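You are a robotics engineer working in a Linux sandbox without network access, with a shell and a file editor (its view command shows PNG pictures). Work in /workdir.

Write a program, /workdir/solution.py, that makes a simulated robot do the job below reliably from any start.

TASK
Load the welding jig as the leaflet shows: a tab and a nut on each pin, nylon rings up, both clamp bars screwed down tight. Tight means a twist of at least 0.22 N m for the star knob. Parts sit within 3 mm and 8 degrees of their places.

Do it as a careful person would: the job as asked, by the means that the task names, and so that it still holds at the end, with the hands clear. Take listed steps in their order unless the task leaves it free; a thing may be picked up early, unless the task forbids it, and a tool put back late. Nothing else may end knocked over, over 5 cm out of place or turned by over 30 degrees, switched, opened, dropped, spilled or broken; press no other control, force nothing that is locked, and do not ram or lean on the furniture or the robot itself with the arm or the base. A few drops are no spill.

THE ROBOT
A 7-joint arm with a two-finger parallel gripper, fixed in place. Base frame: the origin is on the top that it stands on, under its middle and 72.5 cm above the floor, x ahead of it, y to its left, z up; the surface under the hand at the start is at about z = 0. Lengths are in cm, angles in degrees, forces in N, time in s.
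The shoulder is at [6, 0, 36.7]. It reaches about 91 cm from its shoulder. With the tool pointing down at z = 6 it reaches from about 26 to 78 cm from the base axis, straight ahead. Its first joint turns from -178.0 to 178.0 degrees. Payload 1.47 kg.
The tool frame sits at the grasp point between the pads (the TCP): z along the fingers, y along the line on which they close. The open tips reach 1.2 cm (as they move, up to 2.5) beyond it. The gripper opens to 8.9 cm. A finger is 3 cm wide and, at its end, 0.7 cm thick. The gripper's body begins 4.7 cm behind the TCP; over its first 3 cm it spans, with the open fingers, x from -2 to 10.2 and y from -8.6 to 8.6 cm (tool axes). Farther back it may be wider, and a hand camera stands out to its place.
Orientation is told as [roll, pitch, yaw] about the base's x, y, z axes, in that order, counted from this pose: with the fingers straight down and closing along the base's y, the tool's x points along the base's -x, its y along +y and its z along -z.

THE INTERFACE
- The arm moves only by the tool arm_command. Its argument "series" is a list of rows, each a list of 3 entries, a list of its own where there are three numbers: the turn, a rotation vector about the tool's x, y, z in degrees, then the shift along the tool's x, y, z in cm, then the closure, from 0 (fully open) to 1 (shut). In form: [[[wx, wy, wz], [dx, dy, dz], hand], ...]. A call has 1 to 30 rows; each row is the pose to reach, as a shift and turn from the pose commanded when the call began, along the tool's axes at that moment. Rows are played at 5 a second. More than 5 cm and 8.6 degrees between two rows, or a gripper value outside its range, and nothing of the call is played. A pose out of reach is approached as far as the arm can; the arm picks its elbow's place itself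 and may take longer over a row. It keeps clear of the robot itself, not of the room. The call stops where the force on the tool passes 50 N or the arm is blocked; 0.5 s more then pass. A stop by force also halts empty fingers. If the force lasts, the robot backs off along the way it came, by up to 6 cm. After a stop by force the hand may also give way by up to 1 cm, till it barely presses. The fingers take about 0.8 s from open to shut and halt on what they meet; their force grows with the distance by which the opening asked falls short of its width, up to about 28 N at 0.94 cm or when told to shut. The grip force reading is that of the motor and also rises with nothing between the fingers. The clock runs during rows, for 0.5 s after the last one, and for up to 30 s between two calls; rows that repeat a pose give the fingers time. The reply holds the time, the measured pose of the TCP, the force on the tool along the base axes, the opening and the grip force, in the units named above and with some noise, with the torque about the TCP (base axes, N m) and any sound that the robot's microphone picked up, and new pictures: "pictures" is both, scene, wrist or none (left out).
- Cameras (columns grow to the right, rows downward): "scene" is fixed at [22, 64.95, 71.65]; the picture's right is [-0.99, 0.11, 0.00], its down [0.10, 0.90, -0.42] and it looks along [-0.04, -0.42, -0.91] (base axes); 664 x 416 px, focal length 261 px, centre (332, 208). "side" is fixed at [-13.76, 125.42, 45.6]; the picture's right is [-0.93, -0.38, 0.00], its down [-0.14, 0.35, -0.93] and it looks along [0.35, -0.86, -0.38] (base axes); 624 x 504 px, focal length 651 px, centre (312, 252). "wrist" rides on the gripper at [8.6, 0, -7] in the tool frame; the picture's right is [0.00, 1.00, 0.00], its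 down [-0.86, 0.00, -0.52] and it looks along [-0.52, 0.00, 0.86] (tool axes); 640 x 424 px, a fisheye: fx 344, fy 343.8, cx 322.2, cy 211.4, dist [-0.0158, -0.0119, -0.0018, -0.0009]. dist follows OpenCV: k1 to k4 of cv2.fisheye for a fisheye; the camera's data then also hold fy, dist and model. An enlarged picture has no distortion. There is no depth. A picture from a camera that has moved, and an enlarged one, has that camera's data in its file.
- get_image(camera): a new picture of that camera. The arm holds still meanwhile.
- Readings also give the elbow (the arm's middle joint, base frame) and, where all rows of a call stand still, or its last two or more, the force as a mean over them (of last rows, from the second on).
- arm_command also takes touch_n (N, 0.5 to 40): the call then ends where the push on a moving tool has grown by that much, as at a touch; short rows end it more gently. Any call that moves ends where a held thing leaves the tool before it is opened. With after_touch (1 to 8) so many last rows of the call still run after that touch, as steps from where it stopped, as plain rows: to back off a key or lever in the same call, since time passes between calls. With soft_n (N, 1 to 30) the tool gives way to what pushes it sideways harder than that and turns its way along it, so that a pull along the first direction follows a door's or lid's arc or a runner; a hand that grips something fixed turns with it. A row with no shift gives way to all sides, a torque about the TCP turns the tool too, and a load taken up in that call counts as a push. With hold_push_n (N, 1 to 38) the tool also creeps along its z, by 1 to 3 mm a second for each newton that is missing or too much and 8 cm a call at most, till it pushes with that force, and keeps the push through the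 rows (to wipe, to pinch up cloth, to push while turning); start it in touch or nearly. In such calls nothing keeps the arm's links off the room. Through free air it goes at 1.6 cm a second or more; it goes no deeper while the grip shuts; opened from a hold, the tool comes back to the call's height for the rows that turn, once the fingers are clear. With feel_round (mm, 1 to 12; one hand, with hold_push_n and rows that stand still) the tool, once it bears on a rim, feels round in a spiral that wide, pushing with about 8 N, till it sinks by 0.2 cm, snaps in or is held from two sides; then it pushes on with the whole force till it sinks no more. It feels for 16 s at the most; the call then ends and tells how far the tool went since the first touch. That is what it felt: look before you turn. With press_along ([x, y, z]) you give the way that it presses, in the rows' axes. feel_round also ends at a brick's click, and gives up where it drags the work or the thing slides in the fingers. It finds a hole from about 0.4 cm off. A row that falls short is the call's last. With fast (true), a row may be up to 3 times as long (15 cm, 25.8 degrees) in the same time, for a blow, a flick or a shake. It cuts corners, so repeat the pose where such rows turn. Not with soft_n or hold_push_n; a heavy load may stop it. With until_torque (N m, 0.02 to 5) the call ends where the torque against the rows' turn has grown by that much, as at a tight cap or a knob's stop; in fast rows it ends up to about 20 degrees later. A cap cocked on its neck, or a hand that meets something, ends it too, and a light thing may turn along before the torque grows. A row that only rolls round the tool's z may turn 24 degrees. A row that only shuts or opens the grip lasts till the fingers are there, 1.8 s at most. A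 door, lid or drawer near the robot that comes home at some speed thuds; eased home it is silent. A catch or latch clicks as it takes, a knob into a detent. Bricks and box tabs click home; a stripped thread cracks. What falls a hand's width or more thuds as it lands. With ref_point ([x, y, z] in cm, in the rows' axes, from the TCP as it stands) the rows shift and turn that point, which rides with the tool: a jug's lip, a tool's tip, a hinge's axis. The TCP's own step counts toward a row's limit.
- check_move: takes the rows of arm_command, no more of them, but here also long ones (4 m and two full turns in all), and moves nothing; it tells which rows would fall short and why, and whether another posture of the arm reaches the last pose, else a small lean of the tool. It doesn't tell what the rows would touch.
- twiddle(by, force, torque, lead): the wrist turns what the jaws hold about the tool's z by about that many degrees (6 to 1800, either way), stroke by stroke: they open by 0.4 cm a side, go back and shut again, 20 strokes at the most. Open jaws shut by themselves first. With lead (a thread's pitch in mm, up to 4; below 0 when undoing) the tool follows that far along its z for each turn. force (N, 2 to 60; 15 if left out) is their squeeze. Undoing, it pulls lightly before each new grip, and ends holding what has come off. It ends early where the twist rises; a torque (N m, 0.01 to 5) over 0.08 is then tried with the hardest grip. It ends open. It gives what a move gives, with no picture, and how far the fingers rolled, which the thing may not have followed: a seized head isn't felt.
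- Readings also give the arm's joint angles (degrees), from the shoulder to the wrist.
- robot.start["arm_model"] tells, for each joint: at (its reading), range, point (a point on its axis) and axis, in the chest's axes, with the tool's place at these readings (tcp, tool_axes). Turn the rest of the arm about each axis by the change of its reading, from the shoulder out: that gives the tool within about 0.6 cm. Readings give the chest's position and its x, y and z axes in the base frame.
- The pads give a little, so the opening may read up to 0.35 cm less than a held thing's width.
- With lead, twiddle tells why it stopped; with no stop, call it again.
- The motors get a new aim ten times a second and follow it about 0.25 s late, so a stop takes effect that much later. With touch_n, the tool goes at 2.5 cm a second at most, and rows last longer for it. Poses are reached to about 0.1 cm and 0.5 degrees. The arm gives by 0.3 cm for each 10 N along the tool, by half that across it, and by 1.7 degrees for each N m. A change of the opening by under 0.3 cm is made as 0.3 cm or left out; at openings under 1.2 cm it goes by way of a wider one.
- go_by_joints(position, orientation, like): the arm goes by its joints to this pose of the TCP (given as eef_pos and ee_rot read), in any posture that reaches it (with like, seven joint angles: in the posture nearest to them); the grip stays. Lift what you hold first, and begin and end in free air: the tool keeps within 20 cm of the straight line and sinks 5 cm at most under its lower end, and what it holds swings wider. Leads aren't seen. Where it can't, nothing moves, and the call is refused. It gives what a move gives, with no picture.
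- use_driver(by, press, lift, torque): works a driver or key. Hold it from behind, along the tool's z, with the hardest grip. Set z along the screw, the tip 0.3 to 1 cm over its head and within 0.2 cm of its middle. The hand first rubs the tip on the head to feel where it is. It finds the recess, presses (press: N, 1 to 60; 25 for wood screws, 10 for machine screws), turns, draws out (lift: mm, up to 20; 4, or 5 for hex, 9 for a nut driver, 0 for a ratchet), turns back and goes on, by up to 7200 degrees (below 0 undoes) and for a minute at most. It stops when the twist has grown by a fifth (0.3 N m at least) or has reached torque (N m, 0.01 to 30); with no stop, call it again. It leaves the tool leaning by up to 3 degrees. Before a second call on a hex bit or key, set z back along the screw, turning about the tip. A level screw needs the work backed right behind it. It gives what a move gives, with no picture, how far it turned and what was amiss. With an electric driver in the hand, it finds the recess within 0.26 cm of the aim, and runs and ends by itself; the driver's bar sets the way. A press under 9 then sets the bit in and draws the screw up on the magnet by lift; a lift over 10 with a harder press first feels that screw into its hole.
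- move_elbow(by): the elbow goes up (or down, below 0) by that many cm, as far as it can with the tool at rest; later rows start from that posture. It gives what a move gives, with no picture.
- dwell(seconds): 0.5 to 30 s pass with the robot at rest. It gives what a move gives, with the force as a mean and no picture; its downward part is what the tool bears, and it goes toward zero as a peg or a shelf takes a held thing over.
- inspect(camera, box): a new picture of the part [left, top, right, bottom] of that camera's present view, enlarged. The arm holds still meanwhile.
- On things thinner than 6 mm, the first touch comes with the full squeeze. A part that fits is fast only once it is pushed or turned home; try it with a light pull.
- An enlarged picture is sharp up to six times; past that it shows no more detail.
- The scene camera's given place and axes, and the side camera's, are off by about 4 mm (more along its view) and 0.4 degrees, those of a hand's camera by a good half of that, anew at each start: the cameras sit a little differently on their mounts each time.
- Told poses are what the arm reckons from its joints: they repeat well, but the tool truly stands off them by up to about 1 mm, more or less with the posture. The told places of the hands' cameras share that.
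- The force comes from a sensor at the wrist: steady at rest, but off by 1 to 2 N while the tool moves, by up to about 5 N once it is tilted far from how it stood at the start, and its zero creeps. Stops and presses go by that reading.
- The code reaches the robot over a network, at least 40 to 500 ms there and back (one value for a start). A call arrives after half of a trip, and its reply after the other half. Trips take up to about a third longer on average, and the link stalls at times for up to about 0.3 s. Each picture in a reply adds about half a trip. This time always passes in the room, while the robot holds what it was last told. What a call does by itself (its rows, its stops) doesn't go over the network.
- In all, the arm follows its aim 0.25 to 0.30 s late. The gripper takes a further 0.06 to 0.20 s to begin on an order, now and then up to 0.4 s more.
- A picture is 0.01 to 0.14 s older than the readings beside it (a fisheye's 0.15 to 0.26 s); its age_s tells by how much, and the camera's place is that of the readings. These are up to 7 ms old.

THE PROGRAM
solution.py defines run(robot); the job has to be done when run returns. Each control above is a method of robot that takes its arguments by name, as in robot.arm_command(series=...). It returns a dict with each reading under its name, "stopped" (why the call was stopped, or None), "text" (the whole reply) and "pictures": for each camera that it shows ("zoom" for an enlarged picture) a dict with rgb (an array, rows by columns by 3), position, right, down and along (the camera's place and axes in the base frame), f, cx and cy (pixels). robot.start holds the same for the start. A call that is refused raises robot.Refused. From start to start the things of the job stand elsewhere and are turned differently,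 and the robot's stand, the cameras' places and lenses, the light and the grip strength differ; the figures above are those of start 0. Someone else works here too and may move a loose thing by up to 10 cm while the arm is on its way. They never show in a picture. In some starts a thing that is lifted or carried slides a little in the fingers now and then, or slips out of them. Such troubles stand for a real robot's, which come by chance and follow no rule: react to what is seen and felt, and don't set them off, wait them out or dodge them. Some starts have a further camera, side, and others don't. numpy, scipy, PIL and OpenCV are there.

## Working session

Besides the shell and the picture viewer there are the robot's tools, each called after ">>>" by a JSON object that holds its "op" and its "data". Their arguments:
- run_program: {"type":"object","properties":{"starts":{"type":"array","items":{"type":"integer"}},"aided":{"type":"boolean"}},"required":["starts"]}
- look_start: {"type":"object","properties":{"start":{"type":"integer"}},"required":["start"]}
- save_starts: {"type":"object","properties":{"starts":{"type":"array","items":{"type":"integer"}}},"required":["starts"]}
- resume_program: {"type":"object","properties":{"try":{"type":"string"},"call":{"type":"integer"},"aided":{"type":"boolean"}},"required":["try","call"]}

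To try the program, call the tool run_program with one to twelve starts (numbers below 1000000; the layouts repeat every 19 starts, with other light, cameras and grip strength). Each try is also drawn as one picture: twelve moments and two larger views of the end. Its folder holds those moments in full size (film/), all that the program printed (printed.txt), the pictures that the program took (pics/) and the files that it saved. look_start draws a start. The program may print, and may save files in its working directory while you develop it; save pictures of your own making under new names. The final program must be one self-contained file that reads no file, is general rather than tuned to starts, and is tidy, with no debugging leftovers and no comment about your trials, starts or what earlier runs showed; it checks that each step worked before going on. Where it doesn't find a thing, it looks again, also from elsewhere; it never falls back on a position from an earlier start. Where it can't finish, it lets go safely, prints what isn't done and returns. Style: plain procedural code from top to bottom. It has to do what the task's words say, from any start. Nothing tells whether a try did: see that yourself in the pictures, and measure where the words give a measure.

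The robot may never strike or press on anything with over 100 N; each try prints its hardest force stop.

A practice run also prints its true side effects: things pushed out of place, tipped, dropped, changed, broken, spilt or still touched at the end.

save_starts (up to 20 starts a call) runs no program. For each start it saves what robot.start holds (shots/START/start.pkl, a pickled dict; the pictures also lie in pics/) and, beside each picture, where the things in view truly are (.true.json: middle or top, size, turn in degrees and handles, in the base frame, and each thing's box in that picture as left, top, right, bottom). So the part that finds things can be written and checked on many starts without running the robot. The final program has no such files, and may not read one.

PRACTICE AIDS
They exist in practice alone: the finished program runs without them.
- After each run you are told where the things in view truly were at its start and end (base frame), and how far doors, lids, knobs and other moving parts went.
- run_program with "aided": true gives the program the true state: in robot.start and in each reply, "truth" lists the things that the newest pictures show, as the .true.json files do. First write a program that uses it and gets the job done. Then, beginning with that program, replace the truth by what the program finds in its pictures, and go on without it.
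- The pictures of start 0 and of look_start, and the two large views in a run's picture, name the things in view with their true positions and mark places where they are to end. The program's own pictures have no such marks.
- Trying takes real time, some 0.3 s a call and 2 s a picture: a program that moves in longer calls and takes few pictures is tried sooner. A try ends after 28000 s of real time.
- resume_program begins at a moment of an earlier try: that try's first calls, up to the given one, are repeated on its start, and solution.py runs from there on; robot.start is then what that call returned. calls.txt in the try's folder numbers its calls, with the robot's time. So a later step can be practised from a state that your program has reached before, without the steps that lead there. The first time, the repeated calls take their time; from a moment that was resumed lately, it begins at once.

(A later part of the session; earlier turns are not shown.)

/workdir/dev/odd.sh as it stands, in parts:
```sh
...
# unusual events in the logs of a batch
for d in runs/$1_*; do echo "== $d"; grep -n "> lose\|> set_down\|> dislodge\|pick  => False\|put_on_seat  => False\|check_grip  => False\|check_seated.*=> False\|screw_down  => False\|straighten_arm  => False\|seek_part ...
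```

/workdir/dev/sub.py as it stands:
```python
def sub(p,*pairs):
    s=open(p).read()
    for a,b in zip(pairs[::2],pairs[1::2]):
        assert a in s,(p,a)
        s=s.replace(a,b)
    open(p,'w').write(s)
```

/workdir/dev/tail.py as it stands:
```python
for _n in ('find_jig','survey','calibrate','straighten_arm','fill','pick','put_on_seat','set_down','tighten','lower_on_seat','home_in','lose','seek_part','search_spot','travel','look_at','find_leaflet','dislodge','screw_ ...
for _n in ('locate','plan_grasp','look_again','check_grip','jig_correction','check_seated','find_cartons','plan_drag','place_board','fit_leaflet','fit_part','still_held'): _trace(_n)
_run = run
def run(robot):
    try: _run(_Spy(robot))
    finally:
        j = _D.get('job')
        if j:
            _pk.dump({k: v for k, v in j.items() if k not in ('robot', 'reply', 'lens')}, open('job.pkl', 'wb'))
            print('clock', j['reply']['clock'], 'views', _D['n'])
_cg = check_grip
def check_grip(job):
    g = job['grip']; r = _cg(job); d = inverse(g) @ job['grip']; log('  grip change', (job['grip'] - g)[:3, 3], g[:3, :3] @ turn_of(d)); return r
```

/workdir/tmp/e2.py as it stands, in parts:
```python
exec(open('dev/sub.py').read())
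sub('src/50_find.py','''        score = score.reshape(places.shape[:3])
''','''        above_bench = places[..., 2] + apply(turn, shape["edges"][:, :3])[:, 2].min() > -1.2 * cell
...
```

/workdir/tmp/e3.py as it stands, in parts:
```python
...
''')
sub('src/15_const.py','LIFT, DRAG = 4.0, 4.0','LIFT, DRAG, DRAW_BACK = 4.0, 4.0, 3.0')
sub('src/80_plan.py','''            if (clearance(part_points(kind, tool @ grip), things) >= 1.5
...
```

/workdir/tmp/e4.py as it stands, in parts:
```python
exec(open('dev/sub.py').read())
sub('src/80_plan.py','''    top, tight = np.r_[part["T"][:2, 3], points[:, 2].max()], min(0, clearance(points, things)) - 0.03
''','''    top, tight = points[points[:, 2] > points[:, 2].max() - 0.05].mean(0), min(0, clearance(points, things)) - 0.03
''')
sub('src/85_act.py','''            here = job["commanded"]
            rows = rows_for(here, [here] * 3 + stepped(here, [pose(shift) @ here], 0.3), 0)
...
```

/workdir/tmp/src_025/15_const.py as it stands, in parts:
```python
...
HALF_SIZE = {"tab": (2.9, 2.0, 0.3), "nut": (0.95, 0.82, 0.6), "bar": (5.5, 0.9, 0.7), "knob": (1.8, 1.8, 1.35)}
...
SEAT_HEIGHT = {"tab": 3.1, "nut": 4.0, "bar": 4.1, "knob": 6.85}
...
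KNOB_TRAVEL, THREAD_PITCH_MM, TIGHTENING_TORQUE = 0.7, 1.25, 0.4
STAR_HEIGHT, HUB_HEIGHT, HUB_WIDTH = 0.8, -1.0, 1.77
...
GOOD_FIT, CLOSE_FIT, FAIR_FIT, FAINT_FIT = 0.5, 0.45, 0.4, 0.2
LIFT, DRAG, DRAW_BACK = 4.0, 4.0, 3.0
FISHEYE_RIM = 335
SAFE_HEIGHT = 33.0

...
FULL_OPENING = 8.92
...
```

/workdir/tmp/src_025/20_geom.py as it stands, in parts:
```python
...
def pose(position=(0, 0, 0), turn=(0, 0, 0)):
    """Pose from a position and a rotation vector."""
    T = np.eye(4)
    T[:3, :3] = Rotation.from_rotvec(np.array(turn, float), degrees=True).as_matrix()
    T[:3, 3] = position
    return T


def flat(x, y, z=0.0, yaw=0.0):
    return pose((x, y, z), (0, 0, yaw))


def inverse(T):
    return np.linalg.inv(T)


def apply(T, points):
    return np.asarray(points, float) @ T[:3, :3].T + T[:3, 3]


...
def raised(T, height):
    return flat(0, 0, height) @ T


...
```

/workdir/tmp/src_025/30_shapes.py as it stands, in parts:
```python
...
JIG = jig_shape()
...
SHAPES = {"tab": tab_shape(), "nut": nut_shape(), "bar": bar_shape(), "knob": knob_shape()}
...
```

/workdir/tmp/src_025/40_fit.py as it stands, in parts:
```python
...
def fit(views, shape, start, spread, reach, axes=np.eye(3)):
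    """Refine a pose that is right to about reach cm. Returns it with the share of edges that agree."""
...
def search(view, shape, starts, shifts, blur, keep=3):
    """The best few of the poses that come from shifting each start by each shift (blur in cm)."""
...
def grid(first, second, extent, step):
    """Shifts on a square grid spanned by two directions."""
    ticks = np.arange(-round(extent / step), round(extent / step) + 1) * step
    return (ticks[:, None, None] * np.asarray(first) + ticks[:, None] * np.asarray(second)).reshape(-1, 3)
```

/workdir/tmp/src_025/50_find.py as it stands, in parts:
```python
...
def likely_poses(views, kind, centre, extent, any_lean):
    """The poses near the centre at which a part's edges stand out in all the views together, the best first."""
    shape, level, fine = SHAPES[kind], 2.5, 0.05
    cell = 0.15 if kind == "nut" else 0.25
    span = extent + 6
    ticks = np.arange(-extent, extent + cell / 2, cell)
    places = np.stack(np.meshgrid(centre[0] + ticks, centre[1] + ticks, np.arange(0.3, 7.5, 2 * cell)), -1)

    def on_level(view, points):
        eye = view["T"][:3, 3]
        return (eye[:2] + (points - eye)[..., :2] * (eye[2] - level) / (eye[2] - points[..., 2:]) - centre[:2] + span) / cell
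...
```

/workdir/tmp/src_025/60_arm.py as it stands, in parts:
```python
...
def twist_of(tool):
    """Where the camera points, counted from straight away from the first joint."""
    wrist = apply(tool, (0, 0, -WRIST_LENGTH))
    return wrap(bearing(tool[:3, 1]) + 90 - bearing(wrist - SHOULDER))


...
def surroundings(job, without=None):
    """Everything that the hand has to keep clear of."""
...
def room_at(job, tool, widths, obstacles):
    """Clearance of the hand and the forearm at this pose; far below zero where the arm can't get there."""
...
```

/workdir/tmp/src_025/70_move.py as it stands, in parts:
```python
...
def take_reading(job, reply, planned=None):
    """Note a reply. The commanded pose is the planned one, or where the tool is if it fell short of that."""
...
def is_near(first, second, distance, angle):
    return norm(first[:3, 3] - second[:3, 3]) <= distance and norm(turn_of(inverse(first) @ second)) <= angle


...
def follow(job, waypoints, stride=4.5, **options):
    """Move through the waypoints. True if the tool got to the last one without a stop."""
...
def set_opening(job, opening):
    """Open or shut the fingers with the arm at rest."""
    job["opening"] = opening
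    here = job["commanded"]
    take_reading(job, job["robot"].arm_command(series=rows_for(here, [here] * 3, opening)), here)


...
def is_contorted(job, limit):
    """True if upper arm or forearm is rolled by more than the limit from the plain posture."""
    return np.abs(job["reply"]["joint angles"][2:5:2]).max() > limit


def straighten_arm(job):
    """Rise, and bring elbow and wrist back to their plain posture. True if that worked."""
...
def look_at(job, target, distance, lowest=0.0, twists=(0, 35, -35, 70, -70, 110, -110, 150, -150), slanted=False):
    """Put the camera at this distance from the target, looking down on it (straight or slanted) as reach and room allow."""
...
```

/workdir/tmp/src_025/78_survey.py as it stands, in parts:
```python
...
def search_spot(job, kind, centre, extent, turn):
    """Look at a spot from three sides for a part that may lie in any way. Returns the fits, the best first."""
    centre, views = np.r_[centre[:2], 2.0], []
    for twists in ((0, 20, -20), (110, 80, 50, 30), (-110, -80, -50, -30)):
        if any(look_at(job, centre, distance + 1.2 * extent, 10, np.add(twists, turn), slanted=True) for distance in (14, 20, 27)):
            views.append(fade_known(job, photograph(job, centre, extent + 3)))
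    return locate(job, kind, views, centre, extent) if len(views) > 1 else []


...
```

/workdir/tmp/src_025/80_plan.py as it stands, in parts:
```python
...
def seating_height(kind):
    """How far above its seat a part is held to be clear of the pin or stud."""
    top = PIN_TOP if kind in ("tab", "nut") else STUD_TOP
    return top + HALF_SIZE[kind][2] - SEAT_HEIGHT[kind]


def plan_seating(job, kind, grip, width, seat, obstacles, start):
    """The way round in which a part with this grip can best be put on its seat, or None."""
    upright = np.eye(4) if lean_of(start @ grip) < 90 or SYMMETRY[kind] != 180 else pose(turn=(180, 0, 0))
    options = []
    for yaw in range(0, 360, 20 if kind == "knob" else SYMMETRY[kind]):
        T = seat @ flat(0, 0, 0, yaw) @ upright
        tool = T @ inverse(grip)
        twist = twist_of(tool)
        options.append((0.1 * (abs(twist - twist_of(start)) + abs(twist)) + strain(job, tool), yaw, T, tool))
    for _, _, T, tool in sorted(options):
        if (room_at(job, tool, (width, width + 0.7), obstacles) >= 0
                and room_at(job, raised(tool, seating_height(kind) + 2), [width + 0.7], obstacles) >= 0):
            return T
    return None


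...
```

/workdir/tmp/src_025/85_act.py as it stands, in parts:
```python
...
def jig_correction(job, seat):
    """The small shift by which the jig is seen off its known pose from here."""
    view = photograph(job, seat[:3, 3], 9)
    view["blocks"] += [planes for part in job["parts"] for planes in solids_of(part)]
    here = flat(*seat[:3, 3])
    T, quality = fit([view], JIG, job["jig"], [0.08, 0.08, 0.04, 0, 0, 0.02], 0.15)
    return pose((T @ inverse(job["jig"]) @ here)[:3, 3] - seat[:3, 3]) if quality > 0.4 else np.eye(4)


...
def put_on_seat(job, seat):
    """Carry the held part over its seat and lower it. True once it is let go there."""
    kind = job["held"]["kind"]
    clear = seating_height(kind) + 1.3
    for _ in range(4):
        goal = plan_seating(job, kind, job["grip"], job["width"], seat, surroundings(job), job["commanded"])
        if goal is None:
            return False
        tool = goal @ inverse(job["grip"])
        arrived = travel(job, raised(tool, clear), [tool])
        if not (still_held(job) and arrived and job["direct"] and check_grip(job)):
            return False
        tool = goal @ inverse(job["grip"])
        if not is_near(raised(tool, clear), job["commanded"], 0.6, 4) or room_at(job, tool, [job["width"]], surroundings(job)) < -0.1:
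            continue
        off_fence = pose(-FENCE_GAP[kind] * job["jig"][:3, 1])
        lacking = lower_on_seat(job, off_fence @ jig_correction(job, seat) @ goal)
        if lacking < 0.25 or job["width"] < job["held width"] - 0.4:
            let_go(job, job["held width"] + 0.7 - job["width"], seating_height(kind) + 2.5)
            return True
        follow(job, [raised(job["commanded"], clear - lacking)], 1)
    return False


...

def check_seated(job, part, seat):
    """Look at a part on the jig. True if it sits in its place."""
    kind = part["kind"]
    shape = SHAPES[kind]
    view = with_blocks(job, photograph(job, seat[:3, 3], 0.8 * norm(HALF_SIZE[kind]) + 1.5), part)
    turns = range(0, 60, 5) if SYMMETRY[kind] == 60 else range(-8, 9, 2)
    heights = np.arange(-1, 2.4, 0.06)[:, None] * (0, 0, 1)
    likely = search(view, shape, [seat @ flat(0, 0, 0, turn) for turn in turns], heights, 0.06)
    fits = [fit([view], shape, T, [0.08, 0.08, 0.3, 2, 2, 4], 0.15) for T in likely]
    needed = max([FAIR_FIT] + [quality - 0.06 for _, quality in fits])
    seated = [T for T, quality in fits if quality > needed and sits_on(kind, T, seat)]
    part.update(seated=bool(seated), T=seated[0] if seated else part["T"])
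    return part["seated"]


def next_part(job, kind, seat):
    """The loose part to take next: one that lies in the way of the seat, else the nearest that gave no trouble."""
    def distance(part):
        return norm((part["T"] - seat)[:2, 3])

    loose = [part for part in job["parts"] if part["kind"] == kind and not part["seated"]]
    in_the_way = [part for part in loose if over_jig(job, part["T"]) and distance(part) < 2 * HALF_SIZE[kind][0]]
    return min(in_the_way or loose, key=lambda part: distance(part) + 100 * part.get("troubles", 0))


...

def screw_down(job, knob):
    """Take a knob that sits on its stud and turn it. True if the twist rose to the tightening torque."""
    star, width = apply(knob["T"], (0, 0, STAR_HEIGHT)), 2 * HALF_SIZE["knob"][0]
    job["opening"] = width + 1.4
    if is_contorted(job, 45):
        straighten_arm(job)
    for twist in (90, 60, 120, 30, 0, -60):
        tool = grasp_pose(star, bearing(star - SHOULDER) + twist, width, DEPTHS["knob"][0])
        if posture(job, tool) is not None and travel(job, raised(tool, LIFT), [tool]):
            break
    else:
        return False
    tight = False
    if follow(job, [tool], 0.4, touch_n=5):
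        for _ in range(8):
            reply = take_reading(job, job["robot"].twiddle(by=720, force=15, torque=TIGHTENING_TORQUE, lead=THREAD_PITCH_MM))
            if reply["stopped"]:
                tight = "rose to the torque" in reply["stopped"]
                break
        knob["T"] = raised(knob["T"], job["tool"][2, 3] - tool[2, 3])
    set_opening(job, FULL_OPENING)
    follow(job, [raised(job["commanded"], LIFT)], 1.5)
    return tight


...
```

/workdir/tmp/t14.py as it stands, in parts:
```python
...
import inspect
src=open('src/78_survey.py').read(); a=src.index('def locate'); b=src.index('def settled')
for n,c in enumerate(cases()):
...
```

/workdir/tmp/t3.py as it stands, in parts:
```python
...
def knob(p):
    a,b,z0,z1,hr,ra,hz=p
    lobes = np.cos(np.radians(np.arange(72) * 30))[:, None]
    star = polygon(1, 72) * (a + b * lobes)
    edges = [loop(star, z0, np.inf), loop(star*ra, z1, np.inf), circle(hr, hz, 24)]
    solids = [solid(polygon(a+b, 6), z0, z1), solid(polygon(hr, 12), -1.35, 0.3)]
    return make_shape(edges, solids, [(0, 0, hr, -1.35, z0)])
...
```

```bash
cd /workdir && cat > tmp/e30.py <<'EOF'
exec(open('dev/sub.py').read())
sub('src/85_act.py',
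'''    here = flat(*seat[:3, 3])
    T, quality = fit([view], JIG, job["jig"], [0.08, 0.08, 0.04, 0, 0, 0.02], 0.15)
    return pose((T @ inverse(job["jig"]) @ here)[:3, 3] - seat[:3, 3]) if quality > 0.4 else np.eye(4)
''','''    starts = [job["jig"]] + search(view, JIG, [job["jig"]], grid((1, 0, 0), (0, 1, 0), 0.36, 0.04), 0.04)
    fits = [fit([view], JIG, start, [0.08, 0.08, 0.04, 0, 0, 0.02], 0.15) for start in starts]
    T, quality = fits[-1] if fits[-1][1] > fits[0][1] + 0.05 else fits[0]
    return pose((T @ inverse(job["jig"]) @ seat - seat)[:3, 3]) if quality > 0.4 else np.eye(4)
''',
'''        goal = plan_seating(job, kind, job["grip"], job["width"], seat, surroundings(job), job["commanded"])
''','''        goal = plan_seating(job, kind, job["grip"], job["width"], seat, surroundings(job), job["commanded"], -SEATING_SLACK)
''',
'''        if not is_near(raised(tool, clear), job["commanded"], 0.6, 4) or room_at(job, tool, [job["width"]], surroundings(job)) < -0.1:
''','''        if not is_near(raised(tool, clear), job["commanded"], 0.6, 4) or room_at(job, tool, [job["width"]], surroundings(job)) < -SEATING_SLACK:
''',
'''def check_seated(job, part, seat):
    """Look at a part on the jig. True if it sits in its place."""
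    kind = part["kind"]
    shape = SHAPES[kind]
''','''def seen_on_seat(job, part, seat):
    """Look at a part on the jig from here. True if it sits in its place."""
    kind = part["kind"]
    shape, seat = SHAPES[kind], jig_correction(job, seat) @ seat
''',
'''    return part["seated"]


def next_part''','''    return part["seated"]


def check_seated(job, part, seat):
    """True if a part is seen in its place on the jig, from here or else from another side."""
    if seen_on_seat(job, part, seat):
        return True
    twists = twist_of(job["tool"]) + np.array([60, -60, 100, -100, 30, -30])
    return look_at(job, seat[:3, 3], 19, 12, twists[np.abs(twists) < 150], slanted=True) and seen_on_seat(job, part, seat)


def next_part''',
'''def screw_down(job, knob):
    """Take a knob that sits on its stud and turn it. True if the twist rose to the tightening torque."""
    star, width = apply(knob["T"], (0, 0, STAR_HEIGHT)), 2 * HALF_SIZE["knob"][0]
    job["opening"] = width + 1.4
    if is_contorted(job, 45):
        straighten_arm(job)
''','''def turn_knob(job, tool):
    """Give the knob two turns from this pose of the open hand, and come back to it. Returns why the turning ended early, or None."""
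    wrist = job["reply"]["joint angles"][6]
    ended = take_reading(job, job["robot"].twiddle(by=720, force=15, torque=TIGHTENING_TORQUE, lead=THREAD_PITCH_MM))["stopped"]
    set_opening(job, job["opening"])
    wound = job["reply"]["joint angles"][6] - wrist
    follow(job, [job["commanded"] @ pose(turn=(0, 0, -share * wound)) for share in (0.35, 0.7)] + [tool])
    return ended


def screw_down(job, knob):
    """Take a knob that sits on its stud and turn it. True if the twist rose to the tightening torque."""
    star = np.r_[knob["T"][:2, 3], SEAT_HEIGHT["knob"] - KNOB_TRAVEL / 2 + STAR_HEIGHT]
    width = 2 * HALF_SIZE["knob"][0]
    if is_contorted(job, 45):
        straighten_arm(job)
    job["opening"] = width + 1.6
''',
'''    tight = False
    if follow(job, [tool], 0.4, touch_n=5):
        for _ in range(8):
            reply = take_reading(job, job["robot"].twiddle(by=720, force=15, torque=TIGHTENING_TORQUE, lead=THREAD_PITCH_MM))
            if reply["stopped"]:
                tight = "rose to the torque" in reply["stopped"]
                break
        knob["T"] = raised(knob["T"], job["tool"][2, 3] - tool[2, 3])
    set_opening(job, FULL_OPENING)
    follow(job, [raised(job["commanded"], LIFT)], 1.5)
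    return tight
''','''    tight = False
    if follow(job, [tool], 0.4, touch_n=5):
        for _ in range(8):
            ended = turn_knob(job, tool)
            if ended:
                tight = "rose to the torque" in ended
                break
    set_opening(job, FULL_OPENING)
    follow(job, [raised(job["commanded"], LIFT)], 1.5)
    return tight
''')
sub('src/80_plan.py',
'''def plan_seating(job, kind, grip, width, seat, obstacles, start):
    """The way round in which a part with this grip can best be put on its seat, or None."""''',
'''def plan_seating(job, kind, grip, width, seat, obstacles, start, least_room=0):
    """The way round in which a part with this grip can best be put on its seat, or None."""''',
'''        if (room_at(job, tool, (width, width + 0.7), obstacles) >= 0
                and room_at(job, raised(tool, seating_height(kind) + 2), [width + 0.7], obstacles) >= 0):
''','''        if (room_at(job, tool, (width, width + 0.7), obstacles) >= least_room
                and room_at(job, raised(tool, seating_height(kind) + 2), [width + 0.7], obstacles) >= least_room):
''')
sub('src/15_const.py','''LIFT, DRAG, DRAW_BACK = 4.0, 4.0, 3.0
''','''LIFT, DRAG, DRAW_BACK = 4.0, 4.0, 3.0
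SEATING_SLACK = 0.1
''')
sub('src/78_survey.py','centre, views = np.r_[centre[:2], 2.0], []','centre, views = np.r_[centre[:2], max(2.0, centre[2])], []')
sub('src/50_find.py','shape, level, fine = SHAPES[kind], 2.5, 0.05','shape, level, fine = SHAPES[kind], centre[2] + 0.5, 0.05')
EOF
python3 tmp/e30.py && sed -n '/^def room_at/,/^$/p' src/60_arm.py && sed -n 1,200p src/30_shapes.py | grep -n "def \|^[A-Z]" | head -40
```

```text
def room_at(job, tool, widths, obstacles):
    """Clearance of the hand and the forearm at this pose; far below zero where the arm can't get there."""
    room = min(clearance(apply(tool, hand_points(round(width, 1))), obstacles) for width in widths)
    if room < 0:
        return room
    joints = posture(job, tool)
    if joints is None:
        return -10.0
    points = arm_pose(job["model"], joints)[1]
    forearm = np.linspace(points[3], points[5], 8)
    return min(room, clearance(forearm, [thing for thing in obstacles if not thing["own"]]) - FOREARM_RADIUS)

5:def polygon(radius, corners, x=0.0, y=0.0):
10:def rectangle(x0, x1, y0, y1):
14:def hull_of(points):
19:def solid(outline, bottom, top):
27:def moved_solid(T, planes):
32:def line(start, end, step):
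39:def loop(outline, z, step):
43:def circle(radius, z, count, x=0.0, y=0.0):
47:def prism_edges(outline, bottom, top, step):
52:def make_shape(edges, solids, rods=()):
56:def jig_shape():
75:def jig_outline():
84:def tab_shape():
90:def nut_shape():
99:def bar_shape():
105:def knob_shape():
114:def leaflet_shape():
124:def board_shape():
131:def finger_reach(width):
136:def finger_solids(tool, width):
145:def hidden(points, eye, solids, slack=0.04):
156:JIG = jig_shape()
157:JIG_OUTLINE = jig_outline()
158:LEAFLET = leaflet_shape()
159:BOARD = board_shape()
160:SHAPES = {"tab": tab_shape(), "nut": nut_shape(), "bar": bar_shape(), "knob": knob_shape()}
161:RESTS = {"tab": [pose((0, 0, 0.3))],
```

```bash
cd /workdir && cat > tmp/e31.py <<'EOF'
exec(open('dev/sub.py').read())
sub('src/80_plan.py',
'obstacles, start, least_room=0):','obstacles, start):',
'obstacles) >= least_room\n','obstacles) >= 0\n','obstacles) >= least_room):','obstacles) >= 0):')
sub('src/85_act.py',
'''    clear = seating_height(kind) + 1.3
''','''    clear = seating_height(kind) + 1.3
    obstacles = [dict(thing, margin=thing["margin"] - SEATING_SLACK) for thing in surroundings(job)]
''',
'seat, surroundings(job), job["commanded"], -SEATING_SLACK)','seat, obstacles, job["commanded"])',
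'room_at(job, tool, [job["width"]], surroundings(job)) < -SEATING_SLACK:','room_at(job, tool, [job["width"]], obstacles) < 0:')
EOF
python3 tmp/e31.py && sed -i "s/'check_seated','find_cartons'/'seen_on_seat','turn_knob','find_cartons'/; s/'dislodge','screw_down')/'dislodge','screw_down','check_seated')/" dev/tail.py && sed -i 's/check_seated\.\*=> False/check_seated.*=> False\\|seen_on_seat.*=> False\\|no room/' dev/odd.sh && dev/build.sh && cat dev/odd.sh && sed -n '/^def put_on_seat/,/^def sits_on/p' src/85_act.py
```

```text
1835 solution.py
#!/bin/sh
# unusual events in the logs of a batch
for d in runs/$1_*; do echo "== $d"; grep -n "> lose\|> set_down\|> dislodge\|pick  => False\|put_on_seat  => False\|check_grip  => False\|check_seated.*=> False\|seen_on_seat.*=> False\|no room\|screw_down  => False\|straighten_arm  => False\|seek_part  =>\|blocked\|passed 50\|over 50\|INJECTED" $d/log.txt | sed -E 's/^([0-9]+): */\1 /; s/\| az [-0-9.]+ //g; s/ F \[.*J \[[^]]*\]//' | cut -c1-${W:-70} | head -${N:-14} | tr '\n' ';'; echo; done
def put_on_seat(job, seat):
    """Carry the held part over its seat and lower it. True once it is let go there."""
    kind = job["held"]["kind"]
    clear = seating_height(kind) + 1.3
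    obstacles = [dict(thing, margin=thing["margin"] - SEATING_SLACK) for thing in surroundings(job)]
    for _ in range(4):
        goal = plan_seating(job, kind, job["grip"], job["width"], seat, obstacles, job["commanded"])
        if goal is None:
            return False
        tool = goal @ inverse(job["grip"])
        arrived = travel(job, raised(tool, clear), [tool])
        if not (still_held(job) and arrived and job["direct"] and check_grip(job)):
            return False
        tool = goal @ inverse(job["grip"])
        if not is_near(raised(tool, clear), job["commanded"], 0.6, 4) or room_at(job, tool, [job["width"]], obstacles) < 0:
            continue
        off_fence = pose(-FENCE_GAP[kind] * job["jig"][:3, 1])
        lacking = lower_on_seat(job, off_fence @ jig_correction(job, seat) @ goal)
        if lacking < 0.25 or job["width"] < job["held width"] - 0.4:
            let_go(job, job["held width"] + 0.7 - job["width"], seating_height(kind) + 2.5)
            return True
        follow(job, [raised(job["commanded"], clear - lacking)], 1)
    return False


def sits_on(kind, T, seat):
```

>>> {"op": "run_program", "data": {"starts": [48,53,52,49], "aided": true}}

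```text
start 48: the program ran to its end; ended at 987 s after 412 calls; force stops 0; side effects: none; picture: runs/026_start48/film.png
truly, at the start (base frame, cm): strap tab middle [21.9, 54.2, 2.3], turned -26.0 degrees; nylon insert nut middle [35.4, 11.0, 0.6], turned 120.0 degrees; strap tab middle [30.0, 49.8, 2.3], turned -31.0 degrees; nylon insert nut middle [15.4, -19.0, 0.6], turned 137.0 degrees; strap tab middle [18.1, 47.1, 2.3], turned -29.0 degrees; nylon insert nut middle [39.3, 10.3, 0.6], turned 178.0 degrees; strap tab middle [26.2, 42.8, 2.3], turned -25.0 degrees; nylon insert nut middle [33.8, 17.2, 0.6], turned -163.0 degrees; clamp bar middle [28.2, -32.5, 0.7], turned 82.0 degrees; clamp bar middle [38.5, -3.0, 0.7], turned -91.0 degrees; star knob middle [32.2, -17.2, 1.4], turned 178.0 degrees; star knob middle [40.9, -14.5, 1.4], turned -148.0 degrees; leaflet middle [55.0, 15.2, 13.3], turned -83.0 degrees; parts board middle [24.0, 48.5, 1.0], turned -118.0 degrees
truly, at the end (base frame, cm): strap tab middle [24.5, 1.5, 3.1], turned -180.0 degrees; nylon insert nut middle [24.5, 18.4, 4.0], turned -90.0 degrees; strap tab middle [24.5, 9.5, 3.1], turned 0.0 degrees; nylon insert nut middle [24.5, 1.5, 4.0], turned -150.0 degrees; strap tab middle [24.5, 18.5, 3.1], turned -180.0 degrees; nylon insert nut middle [24.5, 9.5, 4.0], turned 151.0 degrees; strap tab middle [24.5, 26.5, 3.1], turned 0.0 degrees; nylon insert nut middle [24.5, 26.5, 4.0], turned -150.0 degrees; clamp bar middle [26.5, 5.5, 4.1], turned 89.0 degrees; clamp bar middle [26.5, 22.6, 4.1], turned -90.0 degrees; star knob middle [26.6, 5.5, 6.1], turned -160.0 degrees; star knob middle [26.6, 22.5, 6.1], turned -98.0 degrees; leaflet middle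 [55.0, 15.2, 13.3], turned -83.0 degrees
The jig is loaded and both knobs are tight.
clock 987.4 views 88

start 53: the program ran to its end; ended at 833 s after 373 calls; force stops 0; side effects: none; picture: runs/026_start53/film.png
truly, at the start (base frame, cm): strap tab middle [13.5, 78.0, 2.3], turned -33.0 degrees; nylon insert nut middle [29.0, 13.9, 0.6], turned -160.0 degrees; strap tab middle [21.0, 72.6, 2.3], turned -38.0 degrees; nylon insert nut middle [35.9, 16.1, 0.6], turned 112.0 degrees; strap tab middle [8.8, 71.4, 2.3], turned -36.0 degrees; nylon insert nut middle [39.7, 44.7, 0.6], turned 142.0 degrees; strap tab middle [16.3, 66.1, 2.3], turned -32.0 degrees; nylon insert nut middle [33.7, 23.0, 0.6], turned 52.0 degrees; clamp bar middle [4.9, 35.6, 0.7], turned -149.0 degrees; clamp bar middle [38.8, 0.9, 0.7], turned -4.0 degrees; star knob middle [31.8, 7.3, 1.4], turned -143.0 degrees; star knob middle [19.6, 4.6, 1.4], turned 51.0 degrees; leaflet middle [53.2, 38.8, 13.3], turned -89.0 degrees
truly, at the end (base frame, cm): strap tab middle [24.5, 26.5, 3.1], turned 0.0 degrees; nylon insert nut middle [24.6, 34.5, 4.0], turned -150.0 degrees; strap tab middle [24.5, 43.5, 3.1], turned 0.0 degrees; nylon insert nut middle [24.5, 26.5, 4.0], turned 151.0 degrees; strap tab middle [24.5, 34.5, 3.1], turned 0.0 degrees; nylon insert nut middle [24.6, 51.5, 4.0], turned 91.0 degrees; strap tab middle [24.5, 51.5, 3.1], turned 0.0 degrees; nylon insert nut middle [24.5, 43.5, 4.0], turned 90.0 degrees; clamp bar middle [26.6, 47.5, 4.1], turned -90.0 degrees; clamp bar middle [26.6, 30.4, 4.1], turned 90.0 degrees; star knob middle [26.6, 47.5, 6.1], turned -120.0 degrees; star knob middle [26.6, 30.5, 6.1], turned 61.0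 degrees; leaflet middle [53.2, 38.8, 13.3], turned -89.0 degrees
The jig is loaded and both knobs are tight.
clock 832.6 views 87

start 52: the program ran to its end; ended at 2905 s after 1184 calls; force stops 0; side effects: none; picture: runs/026_start52/film.png
truly, at the start (base frame, cm): strap tab middle [5.4, 23.8, 2.3], turned 89.0 degrees; nylon insert nut middle [71.6, 19.0, 0.6], turned -4.0 degrees; strap tab middle [5.9, 33.0, 2.3], turned 84.0 degrees; nylon insert nut middle [29.6, 13.9, 0.6], turned 108.0 degrees; strap tab middle [13.4, 23.4, 2.3], turned 86.0 degrees; nylon insert nut middle [41.5, 35.7, 0.6], turned -39.0 degrees; strap tab middle [13.9, 32.6, 2.3], turned 90.0 degrees; nylon insert nut middle [80.3, 28.1, 0.6], turned -38.0 degrees; clamp bar middle [60.7, 30.9, 0.7], turned 4.0 degrees; clamp bar middle [74.5, 11.9, 0.7], turned -148.0 degrees; star knob middle [47.8, 35.9, 1.4], turned -19.0 degrees; star knob middle [54.2, 36.2, 1.4], turned 49.0 degrees
truly, at the end (base frame, cm): strap tab middle [31.5, 24.5, 3.1], turned 90.0 degrees; nylon insert nut middle [31.5, 24.5, 4.0], turned 60.0 degrees; strap tab middle [48.5, 24.5, 3.1], turned 90.0 degrees; nylon insert nut middle [48.5, 24.5, 4.0], turned 60.0 degrees; strap tab middle [40.5, 24.5, 3.1], turned 90.0 degrees; nylon insert nut middle [23.5, 24.5, 4.0], turned -1.0 degrees; strap tab middle [23.5, 24.5, 3.1], turned 90.0 degrees; nylon insert nut middle [40.5, 24.5, 4.0], turned -1.0 degrees; clamp bar middle [27.5, 26.5, 4.1], turned 0.0 degrees; clamp bar middle [44.6, 26.6, 4.1], turned 180.0 degrees; star knob middle [27.5, 26.6, 6.1], turned -27.0 degrees; star knob middle [44.5, 26.6, 6.1], turned 12.0 degrees; leaflet middle [36.4, 54.8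, 13.3], turned -9.0 degrees; parts board middle [11.4, 32.3, 1.0], turned -4.0 degrees
The jig is loaded and both knobs are tight.
clock 2905.1 views 296

start 49: the program ran to its end; ended at 1107 s after 444 calls; force stops 0; side effects: none; picture: runs/026_start49/film.png
truly, at the start (base frame, cm): strap tab middle [74.9, -29.2, 2.3], turned -90.0 degrees; nylon insert nut middle [1.1, -26.4, 0.6], turned 94.0 degrees; strap tab middle [74.5, -38.3, 2.3], turned -95.0 degrees; nylon insert nut middle [17.2, -17.0, 0.6], turned -99.0 degrees; strap tab middle [66.9, -28.9, 2.3], turned -93.0 degrees; nylon insert nut middle [37.7, -5.0, 0.6], turned 152.0 degrees; strap tab middle [66.5, -38.1, 2.3], turned -89.0 degrees; nylon insert nut middle [4.6, -24.0, 0.6], turned 179.0 degrees; clamp bar middle [27.7, -28.2, 0.7], turned -12.0 degrees; clamp bar middle [6.4, -34.6, 0.7], turned 105.0 degrees; star knob middle [-9.1, -14.8, 1.4], turned -180.0 degrees; star knob middle [11.6, -17.4, 1.4], turned 49.0 degrees
truly, at the end (base frame, cm): strap tab middle [34.5, -19.5, 3.1], turned 90.0 degrees; nylon insert nut middle [26.5, -19.5, 4.0], turned 120.0 degrees; strap tab middle [26.5, -19.5, 3.1], turned -90.0 degrees; nylon insert nut middle [43.5, -19.5, 4.0], turned -59.0 degrees; strap tab middle [51.5, -19.6, 3.1], turned -90.0 degrees; nylon insert nut middle [51.6, -19.5, 4.0], turned 120.0 degrees; strap tab middle [43.4, -19.5, 3.1], turned -90.0 degrees; nylon insert nut middle [34.5, -19.6, 4.0], turned -120.0 degrees; clamp bar middle [47.6, -21.5, 4.1], turned 0.0 degrees; clamp bar middle [30.6, -21.5, 4.1], turned 180.0 degrees; star knob middle [30.5, -21.6, 6.1], turned -168.0 degrees; star knob middle [47.5,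 -21.6, 6.1], turned 49.0 degrees; leaflet middle [38.8, -46.4, 13.3], turned 172.0 degrees
The jig is loaded and both knobs are tight.
clock 1107.1 views 99
```

```bash
cd /workdir && N=45 W=80 dev/odd.sh 026; grep -n "^> fill" runs/026_start52/log.txt | cut -c1-60 | tr '\n' ';'
```

```text
== runs/026_start48
354 < put_on_seat  => False ;355 > set_down [24.40 18.39 4.00 lean 0.0];
== runs/026_start49
319 < put_on_seat  => False (2.2s);320 > set_down [34.43 -19.56 3.10 lean 0.0];393 > set_down [26.43 -19.57 3.10 lean 0.0];
== runs/026_start52
132 < pick  => False ;295 > lose <tab [6.64 33.28 2.30 lean 0.0]> [ 6.65 33.35  5.37];342 < seek_part  => True (22.5s);345 < pick  => False (23.2s);361 > lose <tab [6.57 33.35 2.30 lean 0.0]> [ 6.54 33.46  6.26];408 < seek_part  => True (22.7s);411 < pick  => False (23.1s);433 > lose <tab [6.58 33.53 2.30 lean 0.0]> [36.27 27.7   6.53];480 < seek_part  => True (24.5s);483 < put_on_seat  => False (24.6s);550 - seen_on_seat <tab [40.38 24.62 3.77 lean 0.1]> [40.17 24.62 3.10 lean 0.0];560 - seen_on_seat <tab [40.38 24.62 3.77 lean 0.1]> [40.17 24.62 3.10 lean 0.0];561 < check_seated  => False ;562 > lose <tab [40.38 24.62 3.77 lean 0.1]> [40.17 24.62  3.1 ];674 < seek_part  => True (57.6s);719 < pick  => False (10.6s);763 < pick  => False (12.0s);824 < pick  => False (4.8s);825 > dislodge <tab [30.06 28.60 6.43 lean 78.0]>;831 > lose <tab [30.06 28.60 6.43 lean 78.0]> [30.06 28.6   6.43];1207 < seek_part  => True (233.7s);1220 < pick  => False (2.0s);1228 < pick  => False (2.0s);1236 < pick  => False (2.9s);1237 > dislodge <tab [6.96 36.89 4.15 lean 73.6]>;1243 > lose <tab [6.96 36.89 4.15 lean 73.6]> [ 6.96 36.89  4.15];1312 < seek_part  => True (21.8s);1317 < pick  => False (2.4s);1320 < pick  => False (2.5s);1323 < pick  => False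 (2.4s);1324 > dislodge <tab [11.61 35.02 0.25 lean 10.0]>;1332 > lose <tab [11.61 35.02 0.25 lean 10.0]> [12.38 39.06  0.43];1924 < seek_part  => True (324.7s);2000 > lose <nut [29.36 13.93 0.60 lean 0.0]> [26.84 19.67  5.75];2047 < seek_part  => True (11.3s);2050 < put_on_seat  => False (11.3s);2066 < pick  => False ;
== runs/026_start53
263 > set_down [24.55 26.53 3.10 lean 0.0];
113:> fill tab [23.17 24.60 3.10 | az 90.1 lean 0.0];184:> fill tab [31.17 24.61 3.10 | az 90.1 lean 0.0];272:> fill tab [40.17 24.62 3.10 | az 90.1 lean 0.0];808:> fill tab [48.17 24.63 3.10 | az 90.1 lean 0.0];1978:> fill nut [23.17 24.60 4.00 | az 0.1 lean 0.0];2112:> fill nut [31.17 24.61 4.00 | az 0.1 lean 0.0];2158:> fill nut [40.17 24.62 4.00 | az 0.1 lean 0.0];2204:> fill nut [48.17 24.63 4.00 | az 0.1 lean 0.0];2249:> fill bar [27.17 26.66 4.10 | az 0.1 lean 0.0];2294:> fill bar [44.17 26.68 4.10 | az 0.1 lean 0.0];2339:> fill knob [27.17 26.66 6.85 | az 0.1 lean 0.0];2433:> fill knob [44.17 26.68 6.85 | az 0.1 lean 0.0];
```

View /workdir/runs/026_start52/film.png

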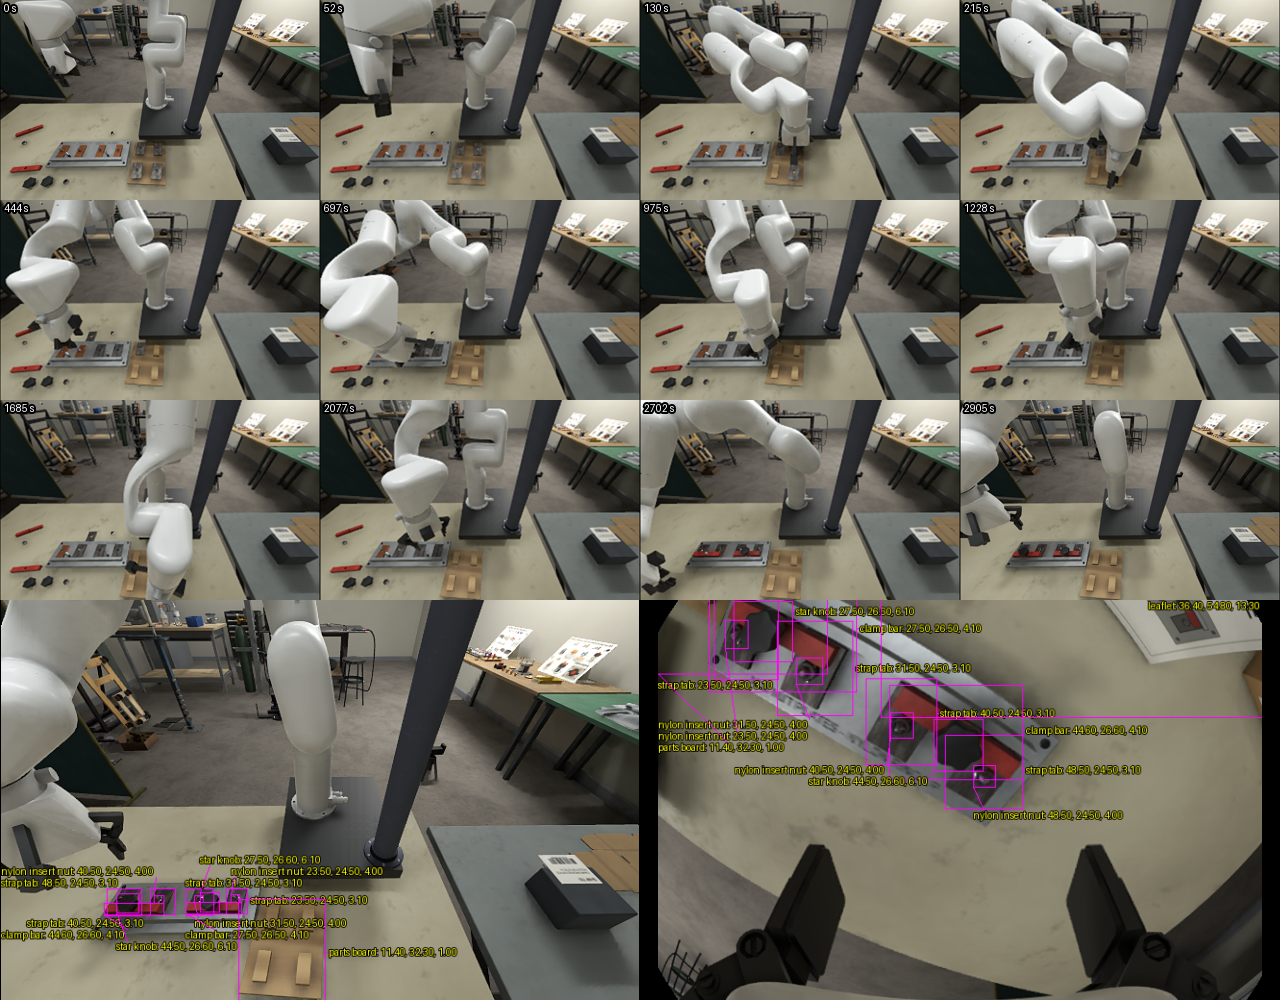

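```bash
cd /workdir && sed -n 484,562p runs/026_start52/log.txt | grep -v "view\|travel\|look_at" | sed -E 's/ M \[[^]]*\]//' | cut -c1-190
```

```text
  > pick <tab [34.41 30.95 2.23 | az 90.3 lean 43.4]> [40.17 24.62 3.10 | az 90.1 lean 0.0]
    - plan_grasp <tab [34.41 30.95 2.23 | az 90.3 lean 43.4]> [40.17 24.62 3.10 | az 90.1 lean 0.0] => {tool: [34.40 30.95 4.44 | az -89.3 lean 0.5], cost: 42.39, width: 4.00, grip: [0.00 0.
      . t401 [34.37 30.95 8.40 | az -89.3 lean 0.6] w5.57 F [-0.3, -0.4, -0.3] J [-8, 34, 51, 135, -54, 33, 175]  g0
    - look_again <tab [34.41 30.95 2.23 | az 90.3 lean 43.4]> => True 
    - plan_grasp <tab [34.34 30.96 2.23 | az 89.7 lean 43.4]> [40.17 24.62 3.10 | az 90.1 lean 0.0] => {tool: [34.32 30.96 4.44 | az -89.8 lean 0.5], cost: 41.15, width: 4.00, grip: [-0.00 0
    . t403 [34.37 30.95 8.50 | az -89.8 lean 0.6] w5.57 F [-0.4, -0.6, 0.0] J [-8, 34, 51, 135, -53, 33, 175]  g0
    . t404 [34.32 30.98 6.41 | az -89.8 lean 0.5] w5.57 F [-0.4, -0.1, 0.4] J [0, 33, 42, 134, -52, 28, 175]  g0
    . t406 [34.33 30.98 4.46 | az -89.8 lean 0.5] w5.57 F [-0.2, 0.1, 0.3] J [7, 34, 34, 134, -52, 24, 175]  g0
    . t408 [34.34 30.96 4.46 | az -89.8 lean 0.5] w4.00 F [-0.1, 0.2, 0.5] J [7, 34, 34, 134, -52, 24, 175]  g28
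    . t410 [34.30 30.94 8.42 | az -89.8 lean 0.5] w4.00 F [0.1, -0.4, -1.6] J [9, 25, 33, 137, -34, 24, 163]  g28
    - still_held  => True 
  < pick  => True 
  > put_on_seat [40.17 24.62 3.10 | az 90.1 lean 0.0]
      . t413 [40.20 23.06 8.30 | az -90.1 lean 43.4] w4.00 F [0.0, -0.4, -1.1] J [-53, 57, 53, 147, -37, 1, 114]  g28
    - still_held  => True 
    - check_grip  => True 
      grip change [-0.37  0.23  1.25] [-0.03  8.8   0.71]
      . t416 [40.40 21.60 8.45 | az -88.7 lean 52.3] w4.00 F [0.3, -0.3, -0.6] J [-66, 71, 55, 146, -42, 8, 106]  g28
    - still_held  => True 
    - check_grip  => True 
      grip change [ 0.05  0.17 -0.  ] [0.11 0.04 0.13]
    - jig_correction [40.17 24.62 3.10 | az 90.1 lean 0.0] => [0.23 0.01 0.12 | az 0.0 lean 0.0] 
    > lower_on_seat [40.40 24.57 3.22 | az 90.1 lean 0.0]
      > home_in [40.84 21.64 5.10 | az -88.5 lean 52.4] (3.10, 2.80, 2.55)
        . t418 [40.80 21.56 8.19 | az -88.7 lean 52.3] w4.00 F [0.2, -0.6, -1.1] J [-65, 71, 55, 145, -41, 8, 106]  g28
        . t419 [40.91 21.72 7.92 | az -88.1 lean 52.2] w4.00 F [0.2, -0.2, -0.9] J [-64, 71, 54, 145, -42, 8, 106]  g27
        . t420 [40.81 21.65 7.65 | az -88.7 lean 52.7] w4.00 F [0.3, -0.4, -0.7] J [-65, 72, 54, 144, -42, 8, 105]  g27
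      < home_in  => 0.03 
      . t422 [40.79 21.60 6.80 | az -88.6 lean 52.5] w4.00 F [-0.1, -0.4, -0.2] J [-64, 73, 52, 144, -42, 7, 104] stopped in row 10: the force on the tool changed by as much as was asked; th
    < lower_on_seat  => 1.71 
    . t424 [40.78 21.62 8.57 | az -88.6 lean 52.4] w4.00 F [0.3, 0.0, -0.9] J [-65, 71, 55, 145, -40, 8, 105]  g28
      . t425 [40.66 21.67 8.51 | az -88.6 lean 52.4] w4.00 F [0.7, -0.3, -1.2] J [-65, 71, 55, 146, -41, 8, 105]  g28
    - still_held  => True 
    - check_grip  => True 
      grip change [-0.01  0.   -0.  ] [ 0.1  -0.    0.03]
    - jig_correction [40.17 24.62 3.10 | az 90.1 lean 0.0] => [0.21 0.01 0.11 | az 0.0 lean 0.0] 
    > lower_on_seat [40.38 24.57 3.21 | az 90.1 lean 0.0]
      > home_in [40.82 21.63 5.08 | az -88.4 lean 52.4] (3.10, 2.80, 2.55)
        . t427 [40.89 21.65 8.15 | az -88.6 lean 52.4] w4.00 F [0.2, -0.2, -1.0] J [-65, 71, 55, 145, -41, 8, 105]  g28
        . t428 [40.74 21.65 7.91 | az -87.9 lean 52.3] w4.00 F [0.3, -0.3, -0.8] J [-64, 71, 54, 145, -41, 7, 105]  g28
        . t429 [40.85 21.67 7.55 | az -88.6 lean 52.4] w1.95 F [0.3, -0.3, 0.2] J [-64, 72, 54, 144, -41, 8, 104] stopped in row 2: the held thing left the tool; the commanded pose is now th
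      < home_in  => 0.05 
      . t433 [40.83 21.68 5.64 | az -88.6 lean 52.4] w0.00 F [0.4, -0.1, 0.7] J [-62, 73, 51, 143, -41, 6, 103] stopped in row 18: the force on the tool changed by as much as was asked; the 
    < lower_on_seat  => 0.56 
    . t435 [40.83 21.65 5.61 | az -88.5 lean 52.4] w4.67 F [0.5, -0.3, 0.2] J [-62, 73, 51, 143, -41, 6, 103]  g0
    . t437 [40.80 21.63 10.29 | az -88.5 lean 52.4] w4.67 F [-0.1, -0.3, -0.5] J [-67, 69, 58, 147, -38, 9, 105]  g0
  < put_on_seat  => True (1.8s)
  > check_seated <tab [40.38 24.62 3.77 | az 90.0 lean 0.1]> [40.17 24.62 3.10 | az 90.1 lean 0.0]
    - jig_correction [40.17 24.62 3.10 | az 90.1 lean 0.0] => [0.00 0.00 0.00 | az 0.0 lean 0.0] 
    - seen_on_seat <tab [40.38 24.62 3.77 | az 90.0 lean 0.1]> [40.17 24.62 3.10 | az 90.1 lean 0.0] => False 
        . t444 [38.27 24.47 13.48 | az 3.0 lean 3.0] w4.67 F [-0.4, 0.2, -0.2] J [-42, 43, 78, 139, -65, 49, 80]  g0
        . t445 [38.27 24.58 13.50 | az 3.0 lean 3.0] w4.67 F [-0.2, -0.3, -0.1] J [-42, 43, 77, 139, -65, 49, 80]  g0
    - jig_correction [40.17 24.62 3.10 | az 90.1 lean 0.0] => [0.08 0.13 0.10 | az 0.0 lean 0.0] 
    - seen_on_seat <tab [40.38 24.62 3.77 | az 90.0 lean 0.1]> [40.17 24.62 3.10 | az 90.1 lean 0.0] => False 
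  < check_seated  => False 
  > lose <tab [40.38 24.62 3.77 | az 90.0 lean 0.1]> [40.17 24.62  3.1 ]
```

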